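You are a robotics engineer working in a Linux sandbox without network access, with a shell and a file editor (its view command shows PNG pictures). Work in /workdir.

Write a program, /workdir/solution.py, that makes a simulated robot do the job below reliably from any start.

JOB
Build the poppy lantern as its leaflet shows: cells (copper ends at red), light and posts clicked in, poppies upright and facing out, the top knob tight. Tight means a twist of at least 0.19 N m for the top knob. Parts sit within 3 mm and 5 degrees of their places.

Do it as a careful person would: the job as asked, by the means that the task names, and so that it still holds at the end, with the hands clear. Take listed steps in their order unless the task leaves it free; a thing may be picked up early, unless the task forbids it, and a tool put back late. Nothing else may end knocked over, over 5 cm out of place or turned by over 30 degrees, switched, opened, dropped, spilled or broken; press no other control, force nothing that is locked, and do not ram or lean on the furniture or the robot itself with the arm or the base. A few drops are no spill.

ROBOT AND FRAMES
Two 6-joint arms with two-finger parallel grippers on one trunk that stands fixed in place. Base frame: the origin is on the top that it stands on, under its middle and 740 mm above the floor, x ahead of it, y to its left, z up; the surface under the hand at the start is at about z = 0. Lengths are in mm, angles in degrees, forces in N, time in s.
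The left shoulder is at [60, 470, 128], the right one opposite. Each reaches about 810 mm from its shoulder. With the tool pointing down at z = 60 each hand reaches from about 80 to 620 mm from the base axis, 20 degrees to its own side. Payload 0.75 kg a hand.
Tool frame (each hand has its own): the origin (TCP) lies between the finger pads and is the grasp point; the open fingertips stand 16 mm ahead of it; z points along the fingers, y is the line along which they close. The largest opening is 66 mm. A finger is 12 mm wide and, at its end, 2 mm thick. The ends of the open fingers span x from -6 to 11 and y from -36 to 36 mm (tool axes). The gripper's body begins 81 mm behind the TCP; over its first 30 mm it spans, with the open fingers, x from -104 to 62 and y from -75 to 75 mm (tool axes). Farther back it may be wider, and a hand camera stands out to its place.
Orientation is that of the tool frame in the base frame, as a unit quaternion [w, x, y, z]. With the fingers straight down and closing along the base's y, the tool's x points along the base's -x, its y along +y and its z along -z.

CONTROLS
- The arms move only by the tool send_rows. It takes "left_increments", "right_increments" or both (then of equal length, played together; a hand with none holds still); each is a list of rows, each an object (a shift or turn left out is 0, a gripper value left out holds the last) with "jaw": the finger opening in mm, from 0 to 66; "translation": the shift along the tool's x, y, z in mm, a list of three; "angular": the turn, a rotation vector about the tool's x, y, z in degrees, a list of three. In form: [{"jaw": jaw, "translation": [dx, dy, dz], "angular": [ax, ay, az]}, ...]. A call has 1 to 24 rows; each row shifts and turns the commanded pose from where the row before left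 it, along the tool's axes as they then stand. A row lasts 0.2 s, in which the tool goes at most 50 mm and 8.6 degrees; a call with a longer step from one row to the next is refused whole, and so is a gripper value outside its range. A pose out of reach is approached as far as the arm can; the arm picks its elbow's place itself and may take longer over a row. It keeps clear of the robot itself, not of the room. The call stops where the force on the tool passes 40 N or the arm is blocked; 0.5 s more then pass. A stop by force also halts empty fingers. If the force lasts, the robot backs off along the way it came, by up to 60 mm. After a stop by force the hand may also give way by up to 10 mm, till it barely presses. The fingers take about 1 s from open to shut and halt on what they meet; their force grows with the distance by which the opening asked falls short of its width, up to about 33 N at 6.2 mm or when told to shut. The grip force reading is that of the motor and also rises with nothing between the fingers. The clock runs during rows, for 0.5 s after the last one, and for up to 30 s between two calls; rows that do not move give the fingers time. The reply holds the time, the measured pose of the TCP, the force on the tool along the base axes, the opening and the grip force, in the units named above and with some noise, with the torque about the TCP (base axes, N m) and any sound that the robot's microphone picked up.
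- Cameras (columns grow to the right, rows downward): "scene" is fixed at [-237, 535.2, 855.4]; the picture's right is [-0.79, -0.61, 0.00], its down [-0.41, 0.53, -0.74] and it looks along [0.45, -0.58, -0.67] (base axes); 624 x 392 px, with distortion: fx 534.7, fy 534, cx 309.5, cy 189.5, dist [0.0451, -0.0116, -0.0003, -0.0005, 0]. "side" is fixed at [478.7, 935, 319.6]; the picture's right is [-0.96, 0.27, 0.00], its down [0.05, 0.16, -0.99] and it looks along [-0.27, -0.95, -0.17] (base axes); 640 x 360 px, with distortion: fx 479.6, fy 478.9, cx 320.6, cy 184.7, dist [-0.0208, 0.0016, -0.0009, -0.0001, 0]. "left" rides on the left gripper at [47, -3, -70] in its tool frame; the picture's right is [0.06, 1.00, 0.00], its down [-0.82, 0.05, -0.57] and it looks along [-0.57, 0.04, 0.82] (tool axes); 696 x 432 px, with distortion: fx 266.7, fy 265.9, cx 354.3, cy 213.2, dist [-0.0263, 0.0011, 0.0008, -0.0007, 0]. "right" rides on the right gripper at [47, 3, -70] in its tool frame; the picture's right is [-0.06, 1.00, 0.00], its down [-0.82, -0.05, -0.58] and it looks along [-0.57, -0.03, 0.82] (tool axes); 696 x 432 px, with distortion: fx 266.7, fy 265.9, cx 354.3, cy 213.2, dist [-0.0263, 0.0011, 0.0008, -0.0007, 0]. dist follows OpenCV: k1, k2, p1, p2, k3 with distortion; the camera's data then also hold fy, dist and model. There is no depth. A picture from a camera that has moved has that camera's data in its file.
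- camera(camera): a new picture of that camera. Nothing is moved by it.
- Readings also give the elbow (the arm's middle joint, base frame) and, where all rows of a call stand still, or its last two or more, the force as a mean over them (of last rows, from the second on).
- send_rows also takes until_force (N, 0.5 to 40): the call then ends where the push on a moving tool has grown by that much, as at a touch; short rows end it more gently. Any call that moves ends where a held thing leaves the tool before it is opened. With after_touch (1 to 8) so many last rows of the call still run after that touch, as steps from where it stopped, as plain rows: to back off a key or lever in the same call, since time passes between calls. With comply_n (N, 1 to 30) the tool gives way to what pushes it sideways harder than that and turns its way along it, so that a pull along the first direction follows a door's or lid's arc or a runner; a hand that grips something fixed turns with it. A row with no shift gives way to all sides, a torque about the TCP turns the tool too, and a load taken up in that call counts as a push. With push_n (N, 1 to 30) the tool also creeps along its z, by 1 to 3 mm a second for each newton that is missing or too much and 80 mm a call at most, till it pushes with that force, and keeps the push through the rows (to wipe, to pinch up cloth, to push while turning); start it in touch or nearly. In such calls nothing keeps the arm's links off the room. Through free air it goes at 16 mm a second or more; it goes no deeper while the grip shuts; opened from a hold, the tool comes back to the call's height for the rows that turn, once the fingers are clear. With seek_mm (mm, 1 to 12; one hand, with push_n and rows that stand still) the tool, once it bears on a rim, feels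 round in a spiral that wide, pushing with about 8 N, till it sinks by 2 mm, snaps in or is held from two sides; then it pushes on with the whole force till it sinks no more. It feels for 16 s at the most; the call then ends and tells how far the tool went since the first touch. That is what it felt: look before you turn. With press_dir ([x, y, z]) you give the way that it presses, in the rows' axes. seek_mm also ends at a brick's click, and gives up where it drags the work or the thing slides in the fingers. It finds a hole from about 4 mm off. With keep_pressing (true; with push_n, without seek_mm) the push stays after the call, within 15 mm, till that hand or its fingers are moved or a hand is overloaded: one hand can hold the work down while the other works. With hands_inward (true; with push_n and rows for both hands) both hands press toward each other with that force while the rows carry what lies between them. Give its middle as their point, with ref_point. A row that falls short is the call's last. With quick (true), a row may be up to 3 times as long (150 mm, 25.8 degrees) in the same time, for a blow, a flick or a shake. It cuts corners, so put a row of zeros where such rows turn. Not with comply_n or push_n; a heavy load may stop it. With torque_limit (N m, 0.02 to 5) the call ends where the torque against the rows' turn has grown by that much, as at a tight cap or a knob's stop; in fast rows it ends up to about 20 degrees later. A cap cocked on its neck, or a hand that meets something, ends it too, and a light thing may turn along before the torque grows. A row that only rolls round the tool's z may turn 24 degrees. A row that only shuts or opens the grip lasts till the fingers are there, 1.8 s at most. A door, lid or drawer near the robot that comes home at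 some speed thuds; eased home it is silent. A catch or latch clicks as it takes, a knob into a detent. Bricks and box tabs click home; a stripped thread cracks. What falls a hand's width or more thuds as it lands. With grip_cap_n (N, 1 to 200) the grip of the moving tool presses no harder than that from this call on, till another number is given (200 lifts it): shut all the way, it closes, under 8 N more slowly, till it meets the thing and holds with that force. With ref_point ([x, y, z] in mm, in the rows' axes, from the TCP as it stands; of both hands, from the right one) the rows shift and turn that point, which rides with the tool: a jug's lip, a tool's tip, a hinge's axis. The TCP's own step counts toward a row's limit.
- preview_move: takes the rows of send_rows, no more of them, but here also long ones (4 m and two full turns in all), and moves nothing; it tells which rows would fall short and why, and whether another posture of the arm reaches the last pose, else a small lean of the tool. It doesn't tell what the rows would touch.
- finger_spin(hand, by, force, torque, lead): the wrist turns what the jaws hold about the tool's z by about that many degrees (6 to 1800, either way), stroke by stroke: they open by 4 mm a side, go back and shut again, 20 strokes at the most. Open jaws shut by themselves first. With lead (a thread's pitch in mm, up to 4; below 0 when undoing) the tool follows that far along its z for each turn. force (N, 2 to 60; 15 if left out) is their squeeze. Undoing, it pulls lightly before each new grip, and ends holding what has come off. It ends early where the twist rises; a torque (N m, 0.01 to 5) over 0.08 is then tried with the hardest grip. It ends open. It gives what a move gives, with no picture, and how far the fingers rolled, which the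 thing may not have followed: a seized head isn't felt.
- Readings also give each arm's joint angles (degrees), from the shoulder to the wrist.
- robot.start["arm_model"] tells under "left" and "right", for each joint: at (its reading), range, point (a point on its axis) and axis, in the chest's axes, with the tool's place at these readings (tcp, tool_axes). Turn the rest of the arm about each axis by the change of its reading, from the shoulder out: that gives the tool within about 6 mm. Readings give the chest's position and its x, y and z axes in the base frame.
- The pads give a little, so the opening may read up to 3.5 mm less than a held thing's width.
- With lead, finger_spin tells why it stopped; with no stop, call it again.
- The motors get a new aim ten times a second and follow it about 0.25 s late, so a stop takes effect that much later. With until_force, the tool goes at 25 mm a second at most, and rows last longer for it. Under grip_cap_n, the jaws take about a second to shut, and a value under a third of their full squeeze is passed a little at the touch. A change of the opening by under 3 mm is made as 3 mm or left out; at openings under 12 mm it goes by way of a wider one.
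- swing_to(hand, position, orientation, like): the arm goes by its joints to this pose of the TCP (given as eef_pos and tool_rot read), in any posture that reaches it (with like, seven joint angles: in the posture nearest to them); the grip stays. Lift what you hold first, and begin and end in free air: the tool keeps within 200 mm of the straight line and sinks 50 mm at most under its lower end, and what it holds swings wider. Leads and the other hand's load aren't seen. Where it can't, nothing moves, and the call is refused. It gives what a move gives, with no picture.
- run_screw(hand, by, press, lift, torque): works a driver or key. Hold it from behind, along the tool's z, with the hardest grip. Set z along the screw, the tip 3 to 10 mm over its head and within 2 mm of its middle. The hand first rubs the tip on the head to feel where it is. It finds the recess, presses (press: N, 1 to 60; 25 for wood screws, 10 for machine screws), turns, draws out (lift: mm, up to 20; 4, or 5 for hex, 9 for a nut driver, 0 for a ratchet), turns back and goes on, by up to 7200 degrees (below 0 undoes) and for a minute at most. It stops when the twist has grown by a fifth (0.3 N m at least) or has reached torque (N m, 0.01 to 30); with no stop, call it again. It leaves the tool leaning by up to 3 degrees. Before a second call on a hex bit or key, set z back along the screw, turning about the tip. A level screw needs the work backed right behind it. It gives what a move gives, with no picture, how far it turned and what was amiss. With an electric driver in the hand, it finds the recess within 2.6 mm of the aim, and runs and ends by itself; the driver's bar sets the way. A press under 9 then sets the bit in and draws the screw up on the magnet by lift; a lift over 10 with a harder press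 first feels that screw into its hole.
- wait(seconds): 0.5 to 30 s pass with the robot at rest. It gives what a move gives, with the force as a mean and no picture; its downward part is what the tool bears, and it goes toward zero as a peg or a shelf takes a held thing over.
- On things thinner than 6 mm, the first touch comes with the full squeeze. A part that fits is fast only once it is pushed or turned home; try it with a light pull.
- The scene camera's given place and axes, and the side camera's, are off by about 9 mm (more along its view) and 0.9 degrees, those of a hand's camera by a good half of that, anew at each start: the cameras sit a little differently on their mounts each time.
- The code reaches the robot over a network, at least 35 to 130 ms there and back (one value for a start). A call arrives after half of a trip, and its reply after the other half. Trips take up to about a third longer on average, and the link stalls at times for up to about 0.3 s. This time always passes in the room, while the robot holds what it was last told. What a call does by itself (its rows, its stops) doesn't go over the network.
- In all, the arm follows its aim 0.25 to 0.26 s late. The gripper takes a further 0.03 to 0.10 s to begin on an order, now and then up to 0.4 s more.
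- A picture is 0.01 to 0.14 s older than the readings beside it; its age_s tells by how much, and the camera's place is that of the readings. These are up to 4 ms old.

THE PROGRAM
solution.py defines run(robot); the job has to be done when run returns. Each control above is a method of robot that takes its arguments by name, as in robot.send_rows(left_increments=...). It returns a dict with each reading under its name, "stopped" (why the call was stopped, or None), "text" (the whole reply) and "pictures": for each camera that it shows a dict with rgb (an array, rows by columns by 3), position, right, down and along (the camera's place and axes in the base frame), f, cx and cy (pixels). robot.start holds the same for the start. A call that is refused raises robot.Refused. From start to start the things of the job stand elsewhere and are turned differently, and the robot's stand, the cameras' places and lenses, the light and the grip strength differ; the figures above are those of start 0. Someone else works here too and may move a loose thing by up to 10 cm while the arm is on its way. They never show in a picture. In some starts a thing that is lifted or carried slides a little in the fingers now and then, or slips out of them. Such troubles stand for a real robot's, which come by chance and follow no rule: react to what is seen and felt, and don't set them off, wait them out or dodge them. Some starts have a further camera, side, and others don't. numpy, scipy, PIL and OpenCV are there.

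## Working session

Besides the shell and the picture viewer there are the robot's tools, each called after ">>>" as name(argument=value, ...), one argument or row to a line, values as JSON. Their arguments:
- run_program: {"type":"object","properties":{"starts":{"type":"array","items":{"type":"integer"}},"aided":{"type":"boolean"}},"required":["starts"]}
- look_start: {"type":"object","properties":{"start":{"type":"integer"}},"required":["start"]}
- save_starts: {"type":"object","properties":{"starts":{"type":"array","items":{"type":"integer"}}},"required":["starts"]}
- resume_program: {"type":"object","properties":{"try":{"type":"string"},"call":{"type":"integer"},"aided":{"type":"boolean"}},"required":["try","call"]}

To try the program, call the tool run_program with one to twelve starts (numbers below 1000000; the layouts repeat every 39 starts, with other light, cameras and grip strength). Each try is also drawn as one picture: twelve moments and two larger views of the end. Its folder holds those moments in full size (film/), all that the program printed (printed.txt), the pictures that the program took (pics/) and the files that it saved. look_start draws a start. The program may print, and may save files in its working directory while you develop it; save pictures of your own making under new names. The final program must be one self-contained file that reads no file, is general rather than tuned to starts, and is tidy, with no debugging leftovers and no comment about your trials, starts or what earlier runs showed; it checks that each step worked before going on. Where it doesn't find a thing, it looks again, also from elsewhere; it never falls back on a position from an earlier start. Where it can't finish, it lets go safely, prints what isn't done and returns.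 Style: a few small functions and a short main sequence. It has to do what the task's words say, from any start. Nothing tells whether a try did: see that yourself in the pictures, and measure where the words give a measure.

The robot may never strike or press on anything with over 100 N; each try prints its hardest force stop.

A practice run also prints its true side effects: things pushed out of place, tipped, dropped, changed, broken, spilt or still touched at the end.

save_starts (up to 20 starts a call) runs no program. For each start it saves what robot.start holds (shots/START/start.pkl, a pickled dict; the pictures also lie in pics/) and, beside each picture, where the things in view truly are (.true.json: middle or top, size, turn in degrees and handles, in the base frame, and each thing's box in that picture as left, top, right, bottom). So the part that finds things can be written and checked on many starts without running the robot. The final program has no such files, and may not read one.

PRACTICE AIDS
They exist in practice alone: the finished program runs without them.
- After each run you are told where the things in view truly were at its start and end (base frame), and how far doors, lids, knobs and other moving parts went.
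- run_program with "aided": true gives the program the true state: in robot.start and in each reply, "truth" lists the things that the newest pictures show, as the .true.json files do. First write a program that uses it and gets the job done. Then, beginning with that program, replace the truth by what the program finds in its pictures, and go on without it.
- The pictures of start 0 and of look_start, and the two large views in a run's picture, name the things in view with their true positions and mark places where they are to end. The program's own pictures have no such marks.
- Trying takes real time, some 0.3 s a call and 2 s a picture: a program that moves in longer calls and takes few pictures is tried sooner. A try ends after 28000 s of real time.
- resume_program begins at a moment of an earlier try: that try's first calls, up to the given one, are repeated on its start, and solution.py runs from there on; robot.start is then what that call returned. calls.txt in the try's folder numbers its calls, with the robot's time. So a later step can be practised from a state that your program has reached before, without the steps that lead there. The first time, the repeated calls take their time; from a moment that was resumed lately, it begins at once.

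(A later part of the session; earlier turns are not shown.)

View /workdir/v/a.png

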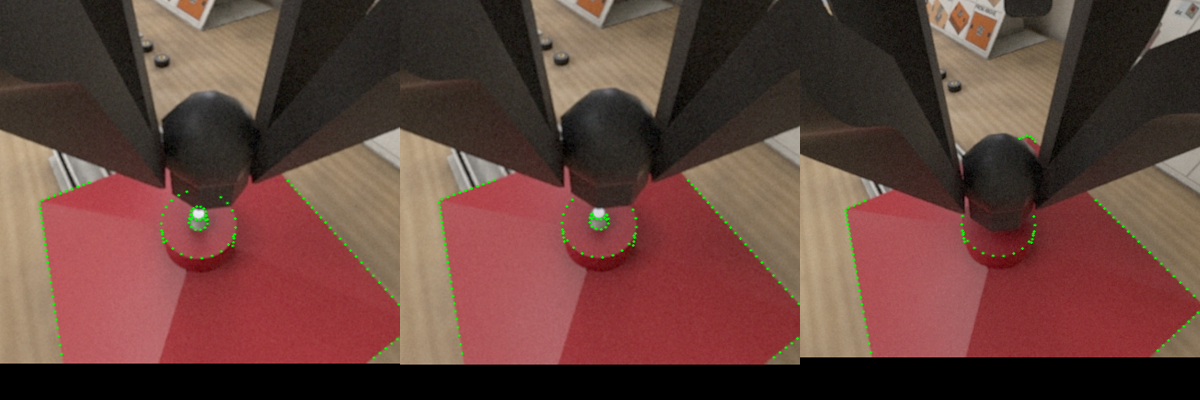

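```bash
cd /workdir && cat build.sh && ./build.sh y4 && wc -l src/*.py solution.py
```

```text
#!/bin/bash
# build.sh y3  => dev build with that main
cd /workdir; cat src/[a-w]_*.py src/x_dev.py src/$1.py > solution.py; python -c "import solution"
    74 src/a_math.py
   186 src/b_arm.py
   122 src/c_space.py
   184 src/d_shapes.py
   170 src/e_vision.py
   170 src/f_find.py
    61 src/g_calibrate.py
   246 src/h_bench.py
   147 src/i_plan.py
   346 src/j_build.py
    58 src/x1.py
    48 src/x2.py
    53 src/x_dev.py
    65 src/y3.py
     1 src/y4.py
    22 src/y5.py
    14 src/y6.py
  1760 solution.py
  3727 total
```

```bash
cd /workdir && cat src/j_build.py
```

```text
# ---------------------------------------------------------------- handling

TIGHT = .36  # the wrist's reading, friction included, at which the knob's twist is well over 0.19 N m
SLIDES = [shift(*FINGERTIP) @ shift(x, 0, z) @ turn('y', angle) @ inv(shift(*FINGERTIP))
          for x, z, angle in block((-9, -3, 3, 9), (-10, -4, 2, 8, 14), range(-45, 46, 9))]


def state(arm, ref):  #dev
    r = arm.reply; h = arm.hand  #dev
    return untwist(arm.T @ inv(ref))[3:], arm.T[:3, 3] - ref[:3, 3], 'F', np.array(r[h + '_wrist_force']), 'w', arm.width, r[h + '_gripper_force']  #dev


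def holds(arm, kind):
    return PARTS[kind].width / 3 < arm.width < PARTS[kind].width + 4


def apart(a, b, distance, angle):
    step = untwist(inv(a) @ b)
    return norm(step[:3]) > distance or norm(step[3:]) > angle


def leeway(thing):
    """The ways in which a thing may have shifted between the flat pads, as twists in its own frame."""
    pads = inv(thing.grip) @ shift(*FINGERTIP)
    slides = [untwist(pads @ twist(v) @ inv(pads)) for v in np.diag([2, .2, 2, .3, 2.5, .3])]
    return np.array(slides + [(0, 0, 0, 0, 0, PARTS[thing.kind].spin)])


def fit_grip(thing, views, blockers):
    """The fit of a held thing, which may have slid far in the fingers; the hand's own picture is the last."""
    kind, tool, ways = thing.kind, views[-1].tool, leeway(thing)
    guesses = [tool @ thing.grip @ turn('z', spin) for spin in ((-15, 0, 15) if kind is STICK else (0,))]
    fit = best_fit(kind, guesses, ways, views, blockers, shaken=4, slack=.15)
    log('  grip', fit.score, fit.seen, untwist(inv(tool @ thing.grip) @ fit.T))  #dev
    if fit.score < .6 or len(views) > 1:
        wide = wide_fit(kind, [tool @ slide @ thing.grip for slide in SLIDES], 1.3 * ways, views, blockers, 10, slack=.15)
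        if wide.merit > 1.1 * fit.merit: log('  slid?', wide.score, wide.seen, untwist(inv(tool @ thing.grip) @ wide.T))  #dev
        fit = wide if wide.merit > 1.1 * fit.merit else fit
    return Fit(kind, fit.T, np.full(6, .6), views, blockers, (2.5, 2.5), .15)


def hook_cell(arm, T, copper):
    """Dips the cell's blue end in and draws it to its contact, so that the copper end clears its own.

    copper is the level direction of the copper end; returns the tool pose to go down to.
    """
    arm.plumb(shift(*copper) @ T, 10)
    along = 1
    for _ in range(3):
        gap = (arm.T - T)[:3, 3] @ copper + 1
        if gap > 0:
            along -= min(3, gap + .7)
            arm.plumb(shift(*along * copper) @ T, 10)
        log('  hook', gap, along, *state(arm, T))  #dev
    return shift(*along * copper) @ T


def lower(arm, T, start, clicks=False):
    """Goes down step by step from that height over the tool pose T, till the load clicks or is borne."""
    z, arm.clicked = start, False
    while not arm.clicked and arm.height(T) > (-4 if clicks else -9) and arm.height(T) - z < 20:
        z -= 10 if 15 < z < start - 17 else 3
        arm.plumb(T, z)
        log('  z', z, *state(arm, T))  #dev
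        height = arm.height(T)
        if arm.support > (27 if clicks and height < 7.5 else 17 if 8 < height < start - 17 else 11):
            break


def push_home(arm, T, start, press):
    """Lowers the load into its seat, which the tool pose T stands for; tells whether it got there."""
    clicks = press == CLICK
    lower(arm, T, start, clicks)
    for _ in range(2):
        if press and not arm.clicked and arm.height(T) > (-4 if clicks else 3.5):
            if not arm.adrift:
                arm.plumb(T, arm.height(T) - 1.5)
            arm.feel(press)
            log('  seek', *state(arm, T))  #dev
    if not arm.adrift:
        arm.plumb(T, arm.height(T) - 1)
    return arm.clicked if clicks else -9 < arm.height(T) < 3.5


def twist_tight(arm):
    """Turns the held knob down its stud, stroke by stroke, till it is tight."""
    for _ in range(16):
        while arm.q[5] < 128:
            arm.roll(22 if arm.torque < .13 else 4)
            if arm.torque > .1: log('  roll', arm.q[5], arm.goal[5] - arm.q[5], arm.torque, arm.width, arm.support)  #dev
            if arm.torque >= TIGHT:
                arm.roll(-2)
                return
        arm.jaw(PARTS[KNOB].opening)
        arm.roll(-270)
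        arm.jaw(0)
        log('  stroke', arm.T[:3, 3], arm.width, arm.support)  #dev
        if not holds(arm, KNOB):
            raise Trouble('the knob has come off its stud')
    raise Trouble('the knob does not get tight')


class Builder(Bench):
    """Takes parts to their seats."""
    last, tight = None, False

    def see(self, thing, views, scale=1.):
        if not self.locate(thing, views, scale):
            keep('lost', views, [thing])  #dev
            if thing.kind in COUNTS and not thing.home:
                self.things.remove(thing)
            raise Trouble(f'the {thing.kind.name} is not where it was')

    def grasp(self, arm, thing, G):
        """Shuts the fingers on a thing and returns the tool's pose; None if it lies too differently for the grasp G."""
        part, before = PARTS[thing.kind], thing.T
        G = inv(topside(thing)) @ G
        arm.jaw(part.opening)
        self.go(arm, shift(z=HOVER) @ thing.T @ topside(thing) @ G, HOVER)
        views = [arm.look()]
        if thing.seat and thing.seat.carrier:
            self.locate(thing.seat.carrier, views)
        self.see(thing, views)
        if thing.kind in (CELL, PANE, STICK): log('  facing', facing(thing, views, self.besides(thing)))  #dev
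        thing.orient(facing(thing, views, self.besides(thing)))
        if apart(before, thing.T, 12, 25 if thing.kind is STICK else 15):
            return None
        arm.settle(shift(z=part.dip) @ thing.T @ topside(thing) @ G, FINGERTIP, .8)
        self.see(thing, views + [arm.look()], .5)
        keep('pick', views + [arm.view], [thing])  #dev
        T = thing.T @ topside(thing) @ G
        arm.plumb(T, 0, 5)
        log('  down', *state(arm, T))  #dev
        arm.jaw(0)
        log('  shut', *state(arm, T))  #dev
        if not holds(arm, thing.kind):
            raise Trouble(f'the fingers missed the {thing.kind.name}')
        return T

    def pick(self, arm, thing, G):
        T = self.grasp(arm, thing, G)
        if T is not None:
            self.things.remove(thing)
            centred = T @ twist(untwist(inv(T) @ arm.T) * (1, 0, 1, 0, 1, 0))
            depth = thing.seat.depth if thing.seat else 0
            arm.load, thing.grip, thing.seat = thing, inv(centred) @ thing.T, None
            arm.rise(T, depth + 30)
            log('  up', *state(arm, shift(z=depth + 30) @ T))  #dev
            self.check_grip(arm, [arm.look()])

    def check_grip(self, arm, views):
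        """Finds how the load sits in the hand, whose own picture is the last; tells whether it was seen."""
        thing = arm.load
        if not holds(arm, thing.kind):
            raise Trouble(f'the {thing.kind.name} has slipped out')
        fit = fit_grip(thing, views, self.blockers(thing))
        log('  fine', fit.score, fit.seen, untwist(inv(views[-1].tool @ thing.grip) @ fit.T))  #dev
        if fit.score > .55:
            thing.T, thing.grip = fit.T, inv(arm.T) @ fit.T
            if thing.kind in (CELL, PANE, STICK): log('  facing', facing(thing, views, self.blockers(thing)))  #dev
            thing.orient(facing(thing, views, self.blockers(thing)))
        keep('grip', views, [Thing(thing.kind, fit.T)])  #dev
        return fit.score > .55

    def watch(self, arm, seat):
        """The other arm's picture of the load and its seat, from where it tells most, if that arm gets near enough."""
        other, load = self.other(arm), arm.load
        subjects = [(load.kind, arm.T @ load.grip, leeway(load), self.blockers(load, other)),
                    (self.shape(seat.carrier), seat.carrier.T, FLAT, self.blockers(seat.carrier, other))]

        def worth(T, q):
            of_load, of_carrier = (other.view.moved(T).worth(*subject) for subject in subjects)
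            return 2 * of_load + of_carrier - travel(q, other.q) / 100

        point = apply(seat.T, (0, 0, seat.depth + 24))
        choice = self.viewpoints(other, point, 50, (190, 330), (40, 80), (10, 35), seat.depth + 30)
        for T, _ in sorted(choice, key=lambda c: -worth(*c))[:4]:
            if self.reach(other, T):
                return [other.peek()]
        return []

    def sight(self, arm, seat):
        """Measures the seat's carrier and the load in the same pictures; tells whether the load was seen."""
        carrier = seat.carrier
        views = self.watch(arm, seat) + [arm.look()]
        keep('sight', views, [carrier, *self.riders(carrier)])  #dev
        self.see(carrier, views)
        shape, blockers = self.shape(carrier), self.blockers(carrier)
        for view in views:
            fit = Fit(shape, carrier.T, (.7, .7, .7, .25, .25, .25), [view], blockers, (4, 2.5), .01)
            log('  anchor', view.arm.hand, fit.score, fit.seen, untwist(inv(carrier.T) @ fit.T))  #dev
            if fit.score > .5:
                view.T, view.tool = carrier.T @ inv(fit.T) @ view.T, carrier.T @ inv(fit.T) @ view.tool
        return self.check_grip(arm, views)

    def insert(self, arm, seat, twin):
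        """Tries to put the load into a seat on a carrier; returns the tool's pose there, or None."""
        thing, planned = arm.load, seat.T @ twin @ inv(arm.load.grip)
        if not self.sight(arm, seat) or apart(planned, seat.T @ twin @ inv(thing.grip), 12, 6):
            log('REPLAN')  #dev
            return None
        T = shift(*self.rng.uniform(-.8, .8, 2) * min(1, thing.tries)) @ seat.T @ twin @ inv(thing.grip)
        start, copper = seat.depth + 2.5, seat.T[:3, 0] * (1, 1, 0) * (thing.kind is CELL)
        arm.settle(shift(*copper + start * UP) @ T, apply(thing.grip, (0, 0, thing.kind.bottom)), .4)
        if thing.kind is CELL:
            T, start = hook_cell(arm, T, copper), 10
        if push_home(arm, T, start, PARTS[thing.kind].press * (seat.carrier.kind is BASE)):
            return T
        if thing.kind is KNOB and arm.height(T) < 8:  # lifting it off the stud would lift the roof
            return T
        log('BLOCKED')  #dev
        keep('blocked', [self.other(arm).look(), arm.look()], [Thing(thing.kind, arm.T @ thing.grip), seat.carrier])  #dev
        arm.rise(T, seat.depth + 25)
        return None

    def set_down(self, arm, seat, twin):
        T = seat.T @ twin @ inv(arm.load.grip)
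        arm.settle(shift(z=seat.depth) @ T, FINGERTIP, 2)
        lower(arm, T, seat.depth)
        return T

    def let_go(self, arm, T, width):
        arm.jaw(width)
        log('  open', *state(arm, T))  #dev
        arm.rise(T @ turn('z', arm.q[5] - inverse(arm.hand, T)[5]), HOVER)

    def place(self, arm, seat, twin):
        """Tries to put the load into a seat; tells whether it has let go of it there."""
        thing = arm.load
        self.go(arm, shift(z=seat.depth + 25) @ seat.T @ twin @ inv(thing.grip), seat.depth + 30)
        T = (self.insert if seat.carrier else self.set_down)(arm, seat, twin)
        if T is None:
            thing.tries += 1
            return False
        arm.load, thing.grip, thing.T, thing.seat, thing.tries = None, None, seat.T, seat, 0
        thing.hops, thing.front = thing.hops + 1, 0 if thing.kind is STICK else thing.front  # the stick may roll
        self.things.append(thing)
        self.let_go(arm, T, PARTS[thing.kind].opening)
        return True

    def sits(self, arm, thing):
        """Tells by new pictures whether a part that has no click lies right in its seat."""
        views = [self.other(arm).look(), arm.look()]
        self.locate(thing.seat.carrier, views)
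        if not self.locate(thing, views):
            self.see(thing, self.circle(arm, thing.middle + (thing.kind.half[2] + 5) * UP, 3))
        log('  placed', 1, 1, untwist(inv(thing.seat.T) @ thing.T))  #dev
        keep('placed', views, [thing, *self.of_kind(BASE)])  #dev
        return thing.kind is KNOB or not apart(thing.seat.T, thing.T, 3.5, 4)

    def advance(self, kind):
        """Moves one part of a kind on: into the lantern, or to a place where it can be grasped better."""
        held = [arm.load for arm in self.arms if arm.load]
        loose = sorted((t for t in self.of_kind(kind) if not t.home), key=lambda t: norm(t.middle - SHOULDER['right']))
        if not held + loose:
            raise Trouble(f'a {kind.name} was not found')
        self.last = thing = min(held + loose, key=lambda t: t is not self.last and t not in held)
        seats = self.empty_seats(kind, (BASE,), thing)
        arm, G, seat, twin = Planner(self, thing).plan(seats)
        if not held:
            log('PICK', thing.kind.name, arm.hand, 'lean', np.degrees(np.arccos(-(thing.T @ G)[2, 2])), seat in seats, 'call', self.robot.n)  #dev
            self.pick(arm, thing, G)
        elif log('PLACE lean', np.degrees(np.arccos(-(seat.T @ twin @ inv(thing.grip))[2, 2])), seat in seats, 'call', self.robot.n): pass  #dev
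        elif self.place(arm, seat, twin) and seat in seats:
            thing.home = PARTS[kind].press == CLICK or self.sits(arm, thing)
            thing.T = seat.T if thing.home else thing.T

    def tighten(self):
        """Grasps the knob on its stud along its axis and turns it tight."""
        knob, = self.of_kind(KNOB)
        planner = Planner(self, knob)
        options = planner.options(knob.T, 0, [(arm, k) for arm, k in planner.holds if planner.grasps[k][2, 2] < -.99])
        if not options:
            raise Trouble('no grasp takes the knob')
        (arm, k), (_, twin) = min(options.items(), key=lambda option: option[1][0])
        log('PICK', 'tighten', arm.hand, 'lean', 0, True, 'call', self.robot.n)  #dev
        self.retire(self.other(arm))
        T = self.grasp(arm, knob, twin @ planner.grasps[k])
        if T is not None:
            twist_tight(arm)
            self.tight = True
            self.let_go(arm, T, PARTS[KNOB].opening)

    def back_off(self):
        """Opens the hands that have no load, and lifts both."""
        for arm in self.arms:
            arm.note(self.robot.wait(seconds=1))
            arm.load = arm.load if arm.load and holds(arm, arm.load.kind) else None
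            if not arm.load and arm.width < 35:
                arm.jaw(arm.width + 11)
            if arm.T[2, 3] < 220:
                arm.glide([Space(arm, self.things).raised(arm.q, 110 if arm.load else 50)], 8)
            if arm.adrift:
                arm.resync()

    def persist(self, step, done, limit):
        """Repeats a step till it is done; after a setback, first finds out how things stand."""
        unsure, self.setbacks = False, 0
        for _ in range(limit):
            try:
                if unsure:
                    self.back_off()
                    self.survey()
                    unsure = False
                if done():
                    return
                checkpoint(self)  #dev
                step()
            except (Trouble, ValueError, self.robot.Refused) as trouble:
                print(f'Setback: {trouble}.')
                if isinstance(trouble, ValueError): traceback.print_exc(file=sys.stdout)  #dev
                unsure, self.setbacks = True, self.setbacks + 1
                if self.setbacks > 9:
                    break
        raise Trouble('too many tries have failed')

    def missing(self, kind):
        return COUNTS[kind] - sum(t.home for t in self.of_kind(kind))

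    def fit_all(self, kind):
        self.persist(lambda: self.advance(kind), lambda: not self.missing(kind), 8 * COUNTS[kind] + 24)

    def put_away(self):
        """Sets down what a hand still holds."""
        for arm in self.arms:
            if arm.load:
                self.place(arm, *Planner(self, arm.load).plan([])[2:])


def run(robot):
    builder = Builder(robot)
    try:
        builder.persist(builder.survey, builder.surveyed, 8)
        for kind in COUNTS:
            builder.fit_all(kind)
        builder.persist(builder.tighten, lambda: builder.tight, 8)
    except (Trouble, robot.Refused) as trouble:
        print(f'Giving up: {trouble}.')
    try:
        builder.persist(builder.put_away, lambda: not any(arm.load for arm in builder.arms), 6)
        builder.park()
    except (Trouble, robot.Refused) as trouble:
        print(f'The hands may not be clear: {trouble}.')
    undone = [f'{builder.missing(kind)} {kind.name} not fitted' for kind in COUNTS if builder.missing(kind)]
    undone += [] if builder.tight else ['knob not tight']
    print('Not done: ' + ', '.join(undone) + '.' if undone else 'Done: the lantern is built.')
```

```bash
cd /workdir && cat src/a_math.py src/b_arm.py src/c_space.py
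```

```text
"""Builds the poppy lantern: cells, light stick, posts, panes, top frame, roof and knob.

Lengths are in mm, angles in degrees, poses are 4x4 matrices in the base frame.
"""
import copy
import functools
import itertools

import cv2
import numpy as np
from scipy import ndimage
from scipy.optimize import least_squares
from scipy.spatial import ConvexHull
from scipy.spatial.distance import cdist
from scipy.spatial.transform import Rotation

norm = np.linalg.norm


class Trouble(Exception):
    """A step did not work."""


# ---------------------------------------------------------------- poses

def shift(x=0., y=0., z=0.):
    T = np.eye(4)
    T[:3, 3] = x, y, z
    return T


def turn(axis, angle):
    i, j = {'x': (1, 2), 'y': (2, 0), 'z': (0, 1)}[axis]
    c, s = np.cos(np.radians(angle)), np.sin(np.radians(angle))
    T = np.eye(4)
    T[i, i], T[i, j], T[j, i], T[j, j] = c, -s, s, c
    return T


def pose(R, p):
    T = np.eye(4)
    T[:3, :3], T[:3, 3] = R, p
    return T


def inv(T):
    return pose(T[:3, :3].T, -T[:3, :3].T @ T[:3, 3])


def apply(T, points):
    return np.asarray(points, float) @ T[:3, :3].T + T[:3, 3]


def twist(v):
    """The pose of a shift and a rotation vector."""
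    return pose(cv2.Rodrigues(np.radians(v[3:]))[0], v[:3])


def untwist(T):
    return np.r_[T[:3, 3], Rotation.from_matrix(T[:3, :3]).as_rotvec(degrees=True)]


def wrap(angle, period=360):
    return (angle + period / 2) % period - period / 2


def heading(v):
    return np.degrees(np.arctan2(v[1], v[0]))


DOWN = turn('y', 180)
UP = np.array([0., 0., 1.])


# ---------------------------------------------------------------- arms

SHOULDER = {'left': np.array([60., 470., 128.]), 'right': np.array([60., -470., 128.])}
MOUNT = {'left': twist([47.4, -3.2, -69.7, -28.06, -26.4, 83.64]),
         'right': twist([47.3, 2.8, -69.2, -26.84, -28.53, 90.22])}
LOWEST = np.array([-165, -98, 22, -165, 15, -168])
HIGHEST = np.array([165, 66, 172, 165, 122, 168])
UPPER_ARM, FOREARM, HAND, OPEN = np.hypot(59.55, 300), 300, 200, 66
KINK = heading([300, 59.55])


def links(hand, q):
    """The frames of the upper arm, the forearm and the tool."""
    upper = shift(*SHOULDER[hand]) @ turn('z', q[0]) @ turn('y', q[1])
    fore = upper @ shift(59.55, 0, 300) @ turn('y', q[2]) @ turn('z', q[3])
    return upper, fore, fore @ shift(z=FOREARM) @ turn('y', q[4]) @ shift(z=HAND) @ turn('z', q[5])


def forward(hand, q):
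    return links(hand, q)[2]


def inverse(hand, T):
    """The joint angles for a tool pose, elbow up and wrist bent down; stretched if it is out of reach."""
    w = T[:3, 3] - HAND * T[:3, 2] - SHOULDER[hand]
    c = np.clip((w @ w - UPPER_ARM ** 2 - FOREARM ** 2) / (2 * UPPER_ARM * FOREARM), -1, 1)
    s = np.sqrt(1 - c * c)
    waist, elbow = heading(w), heading([c, s]) + KINK
    shoulder = heading([w[2], norm(w[:2])]) - heading([UPPER_ARM + FOREARM * c, FOREARM * s]) - KINK
    M = (turn('y', -shoulder - elbow) @ turn('z', -waist) @ T)[:3, :3]
    wrist = heading(M[:2, 2]), heading([M[2, 2], norm(M[:2, 2])]), heading([-M[2, 0], M[2, 1]])
    return np.array([waist, shoulder, elbow, *wrist])


def in_range(q):
    return (LOWEST < q).all() and (q < HIGHEST).all()


def sag(q):
    """How far the soft joints hang below their aim."""
    reach = 300 * np.sin(np.radians(q[1] + q[2])) + UPPER_ARM * np.sin(np.radians(q[1] + KINK))
    return np.array([0, .0022 * reach, .5, 0, 0, 0])


PLAY = np.array([.3, 1.3, .8, .6, .7, .5])     # a free joint rests at most this far from its aim
LAG = np.array([.15, .8, .25, .15, -.05, .2])  # how far it trails at the end of a run-up
RUN_UP = np.array([.8, 2.6, 0, 1.4, 0, 1.4])
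FRICTION = np.array([0, 1.3, .5, 0, .4, 0])    # how much more it trails once it has turned back


class Arm:
    """One arm with its camera. Joint angles q are true ones: readings plus calibrated offsets."""

    def __init__(self, robot, hand):
        self.robot, self.hand = robot, hand
        self.offsets, self.mount, self.view, self.wood = np.zeros(6), MOUNT[hand], None, None
        self.load, self.lead, self.clicked, self.adrift = None, LAG, False, True
        self.note(robot.start)
        self.aim = self.reading - sag(self.reading)

    def note(self, reply):
        w, x, y, z = reply[self.hand + '_tool_rot']
        R = Rotation.from_quat([x, y, z, w]).as_matrix()
        self.reading = inverse(self.hand, pose(R, reply[self.hand + '_eef_pos']))
        self.width, self.reply = reply[self.hand + '_width'], reply
        self.support, self.torque = reply[self.hand + '_wrist_force'][2], reply[self.hand + '_torque'][2]
        self.clicked |= any(sound in reply.get('heard', '') for sound in ('snap', 'click'))

    @property
    def q(self):
        return self.reading + self.offsets

    @property
    def T(self):
        return forward(self.hand, self.q)

    def solve(self, T):
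        """Joint angles for T, or None if they are out of range."""
        q = inverse(self.hand, T)
        return q if in_range(q) else None

    def play(self, rows, **options):
        """Sends rows. After a press, a stop or a row that fell short, the robot's aim is no longer known."""
        self.note(self.robot.send_rows(**{self.hand + '_increments': rows}, **options))
        failed = self.reply['stopped'] or 'short by' in self.reply['text']
        if failed or options:
            self.aim, self.adrift = self.reading - sag(self.reading), True
        if failed and not options:
            raise Trouble(f'the {self.hand} arm could not follow')

    def send(self, path, jaw=None, **options):
        """Aims at these joint angles, one row each."""
        for first in range(0, len(path), 24):
            rows = []
            for q in path[first:first + 24]:
                T = forward(self.hand, self.aim)
                step = untwist(inv(T) @ forward(self.hand, q - self.offsets - sag(q)))
                step = np.r_[step[:3].round(1), step[3:].round(2)]
                rows.append({'translation': step[:3].tolist(), 'angular': step[3:].tolist()})
                self.aim = inverse(self.hand, T @ twist(step))
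            if jaw is not None:
                rows[0]['jaw'] = float(np.clip(jaw, 0, OPEN))
            self.play(rows, **options)

    @property
    def goal(self):
        """The joint angles that the present aim stands for."""
        return self.aim + self.offsets + sag(self.reading)

    def glide(self, way, speed=30):
        """Follows joint waypoints with a soft start and stop, at about speed mm a row."""
        way = np.array([self.goal, *way])
        dense = np.vstack([np.linspace(a, b, 6)[:-1] for a, b in zip(way, way[1:])] + [way[-1]])
        tools = [forward(self.hand, q) for q in dense]
        steps = [untwist(inv(a) @ b) for a, b in zip(tools, tools[1:])]
        cost = np.cumsum([0] + [max(norm(s[:3]), 5 * norm(s[3:]), 1e-6) for s in steps]) / speed
        rows = int(cost[-1]) + 3
        pace = np.minimum(1, np.minimum(np.arange(1, rows + 1), np.arange(rows, 0, -1)) / 3)
        at = np.cumsum(pace) / pace.sum() * cost[-1]
        self.send(np.stack([np.interp(at, cost, joint) for joint in dense.T], 1))

    def settle(self, T, tip, tolerance):
        """Comes down to T, again and again in the same way, till the point tip is that near its place."""
        q = inverse(self.hand, T)
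        back, self.lead = inverse(self.hand, shift(z=10) @ T) - q - RUN_UP, LAG.copy()
        back[1] = min(back[1], -RUN_UP[1])
        self.glide([q + self.lead + back], 15)
        for attempt in range(12):
            self.send([q + self.lead + f * back for f in (1, 1, .8, .6, .42, .27, .15, .06, 0)])
            miss = apply(T, tip) - apply(self.T, tip)
            log('   settle', miss, q - self.q)  #dev
            if norm(miss * (1, 1, .3)) < tolerance * (1 + .12 * attempt):
                break
            if norm(miss) > 20:
                raise Trouble(f'something holds the {self.hand} arm back')
            self.lead += (q - self.q) / (1.5 + attempt)

    def height(self, T):
        return self.T[2, 3] - T[2, 3]

    def plumb(self, T, height, speed=4):
        """Goes straight down or up to that height over T, leading the joints by their friction."""
        start = forward(self.hand, self.goal - self.lead)[2, 3] - T[2, 3]
        way = np.array([inverse(self.hand, shift(z=z) @ T) for z in np.linspace(start, height, 7)])
        rising = FRICTION * np.clip(way[-1] - way[0], -1, 1) if height > max(start, 5) else 0
        self.glide(way[1:] + self.lead + rising, speed)

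    def rise(self, T, height):
        self.plumb(T, height, 8)
        if self.adrift:
            self.resync()

    def feel(self, force):
        """Presses down, and feels round for the hole where the load bears on a rim."""
        self.send([self.goal] * 2, push_n=force, seek_mm=3, press_dir=(-self.T[2, :3]).round(4).tolist())
        self.lead = np.zeros(6)

    def roll(self, angle):
        """Turns the tool about its own axis."""
        count = int(np.ceil(abs(angle) / 22))
        step = round(angle / count, 2)
        self.aim[5] += count * step
        self.play([{'angular': [0, 0, step]}] * count)

    def jaw(self, width):
        self.send([self.goal] * (4 if width else 6), jaw=width)

    def resync(self):
        """Sets the aim afresh, after the robot has shifted it by itself."""
        rest, self.adrift = self.reading - sag(self.reading), False
        self.aim = np.clip(self.aim, rest - PLAY, rest + PLAY)
        T = forward(self.hand, self.aim)
        x, y, z, w = Rotation.from_matrix(T[:3, :3]).as_quat().tolist()
        self.note(self.robot.swing_to(hand=self.hand, position=T[:3, 3].tolist(), orientation=[w, x, y, z]))

    def look(self):
        self.view = View(self, self.robot.camera(camera=self.hand)['pictures'][self.hand])
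        return self.view

    def peek(self):
        """A picture with empty fingers opened out of the way."""
        if not self.load and self.width < OPEN - 3:
            self.jaw(OPEN)
        return self.look()


# ---------------------------------------------------------------- free space

def finger_balls():
    balls = []
    for z, count in (14, 5), (10, 5), (5, 4), (-2, 3), (-10, 3), (-20, 3), (-32, 3), (-46, 4), (-62, 3):
        back = min(15 - z, 56)
        r = 1.1 + .165 * back
        xs = np.linspace(-2 - .42 * back + r, 9.3 + .28 * back - r, count)
        balls += [(x, .095 * back + r, z, r) for x in xs]
    return np.array(balls)


FINGER_BALLS = finger_balls()
BODY_BALLS = np.array([(x, y, -90, 19) for x in (-9, 9) for y in np.linspace(-64, 64, 8)]
                      + [(52, 0, -82, 16), (35, 0, -88, 10), (0, 0, -122, 35), (-28, 0, -112, 24),
                         (0, 0, -160, 42), (0, 0, -200, 42)]
                      + [(x, y, z, 22) for x, z in ((-90, -114), (-68, -124), (-50, -130)) for y in (-9, 9)])
FOREARM_BALLS = np.array([(0, 0, z, r) for z, r in ((0, 40), (50, 28), (90, 26), (130, 26), (170, 28),
                                                    (205, 32), (240, 34))])
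UPPER_BALLS = np.array([(0, 0, z, 28) for z in range(60, 301, 48)])
PLINTH_BALLS = np.array([(0, 0, -75, 95), (0, 0, -10, 88)]
                        + [(80 * np.cos(a), 80 * np.sin(a), -128, 26) for a in np.arange(16) * np.pi / 8])
POLE_BALLS = np.array([(5, 0, 20, 55), (0, 0, 65, 42)] + [(-.2 * z + 15, 0, z, 34) for z in range(100, 560, 40)])


def placed(T, balls):
    return np.c_[apply(T, balls[:, :3]), balls[:, 3]]


def hand_balls(width, load=None):
    """The hand and what it holds, in the tool frame."""
    finger = FINGER_BALLS + [0, width / 2, 0, 0]
    held = [placed(load.grip, load.kind.balls)] if load else []
    return np.vstack([finger, finger * [1, -1, 1, 1], BODY_BALLS, *held])


def arm_balls(arm, q):
    parts = UPPER_BALLS, FOREARM_BALLS, hand_balls(arm.width, arm.load)
    return np.vstack([placed(T, balls) for T, balls in zip(links(arm.hand, q), parts)])


def column(arm, T, dive):
    """The room that an arm takes to work its way so far down from the tool pose T."""
    heights = np.linspace(20, -dive, int(dive / 25) + 2)
    return np.vstack([arm_balls(arm, inverse(arm.hand, shift(z=z) @ T)) for z in heights]) + (0, 0, 0, 10)


def ball_gap(a, b):
    return (cdist(a[:, :3], b[:, :3]) - a[:, 3:] - b[:, 3]).min()


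def travel(a, b):
    return norm((a - b) * (2, 1.5, 1.5, 1.2, 1.2, .5))


class Space:
    """What one arm has to keep clear of: the table, the things on it, the robot itself and some further balls."""

    def __init__(self, arm, things, *balls):
        self.arm = arm
        boxes = [(inv(t.T @ shift(*middle)), half) for t in things for middle, half in t.kind.boxes]
        self.turns = np.array([T[:3, :3] for T, _ in boxes]).reshape(-1, 3).T
        self.shifts = np.array([T[:3, 3] for T, _ in boxes]).ravel()
        self.halves = np.array([half for _, half in boxes]).ravel()
        self.balls = np.vstack([POLE_BALLS, *(PLINTH_BALLS + [*p, 0] for p in SHOULDER.values()), *balls])

    def gap(self, q, body):
        """The least distance from the arm with this hand to anything."""
        upper, fore, tool = links(self.arm.hand, q)
        hand, fore, upper = placed(tool, body), placed(fore, FOREARM_BALLS), placed(upper, UPPER_BALLS)
        balls = np.vstack([hand, fore, upper[3:]])
        own = ball_gap(hand, np.vstack([fore[:-1], upper])) + 14
        return min(self.clearance(balls), (balls[:, 2] - balls[:, 3]).min(), own)

    def clearance(self, balls):
        beyond = np.maximum(np.abs(balls[:, :3] @ self.turns + self.shifts) - self.halves, 0) ** 2
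        boxes = np.sqrt(beyond.reshape(len(balls), -1, 3).sum(2).min(1, initial=1e6)) - balls[:, 3]
        return min(boxes.min(), ball_gap(balls, self.balls))

    def passes(self, a, b, body, margin):
        """Whether the joint move from a to b keeps the margin; near its ends their own gaps will do."""
        steps = int(np.abs(b - a) @ [9, 9, 8, 5, 5, 2] / 15) + 2
        first, last = self.gap(a, body), self.gap(b, body)
        for k in np.argsort(np.arange(steps) * .618 % 1):
            q = a + (b - a) * (k + .5) / steps
            need = min(margin, first - 1 + k, last - 1 + steps - 1 - k)
            if self.gap(q, body) < need:
                return False
        return True

    def raised(self, q, by):
        """q with the tool lifted, and drawn in as far as the reach demands."""
        T = forward(self.arm.hand, q)
        inward = (SHOULDER[self.arm.hand] - T[:3, 3]) * [1, 1, 0]
        lifted = (self.arm.solve(shift(*(f * inward + by * UP)) @ T) for f in (0, .05, .1, .2, .3))
        return next((p for p in lifted if p is not None), q)

    def extend(self, ways, q, body, margin):
        """One of the nearest of these ways, carried on to q; None if none of them gets there."""
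        nearest = sorted(ways, key=lambda way: sum(map(travel, way, way[1:])) / 2 + travel(way[-1], q))[:3]
        return next((way + [q] for way in nearest if self.passes(way[-1], q, body, margin)), None)

    def route(self, goal, body, margin=20):
        """Joint waypoints from where the arm stands to the goal, or None. Ways grow from both ends till they meet."""
        ends, rng = (self.arm.q, goal), np.random.default_rng(0)
        if self.passes(*ends, body, margin):
            return [goal]
        trees = [[[end]] for end in ends]
        for attempt, side in itertools.product(range(150), (0, 1)):
            q = self.raised(ends[side], (40, 80, 130, 200)[attempt % 4])
            if attempt > 3:
                q = q + rng.uniform(0, .6) * (ends[1 - side] - q) + rng.normal(0, [20, 12, 16, 25, 20, 40])
            near = in_range(q) and self.gap(q, body) > margin and self.extend(trees[side], q, body, margin)
            if near:
                trees[side].append(near)
                far = self.extend(trees[1 - side], q, body, margin)
                if far:
                    first, second = (far, near) if side else (near, far)
                    return first[1:] + second[-2::-1]
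        return None
```

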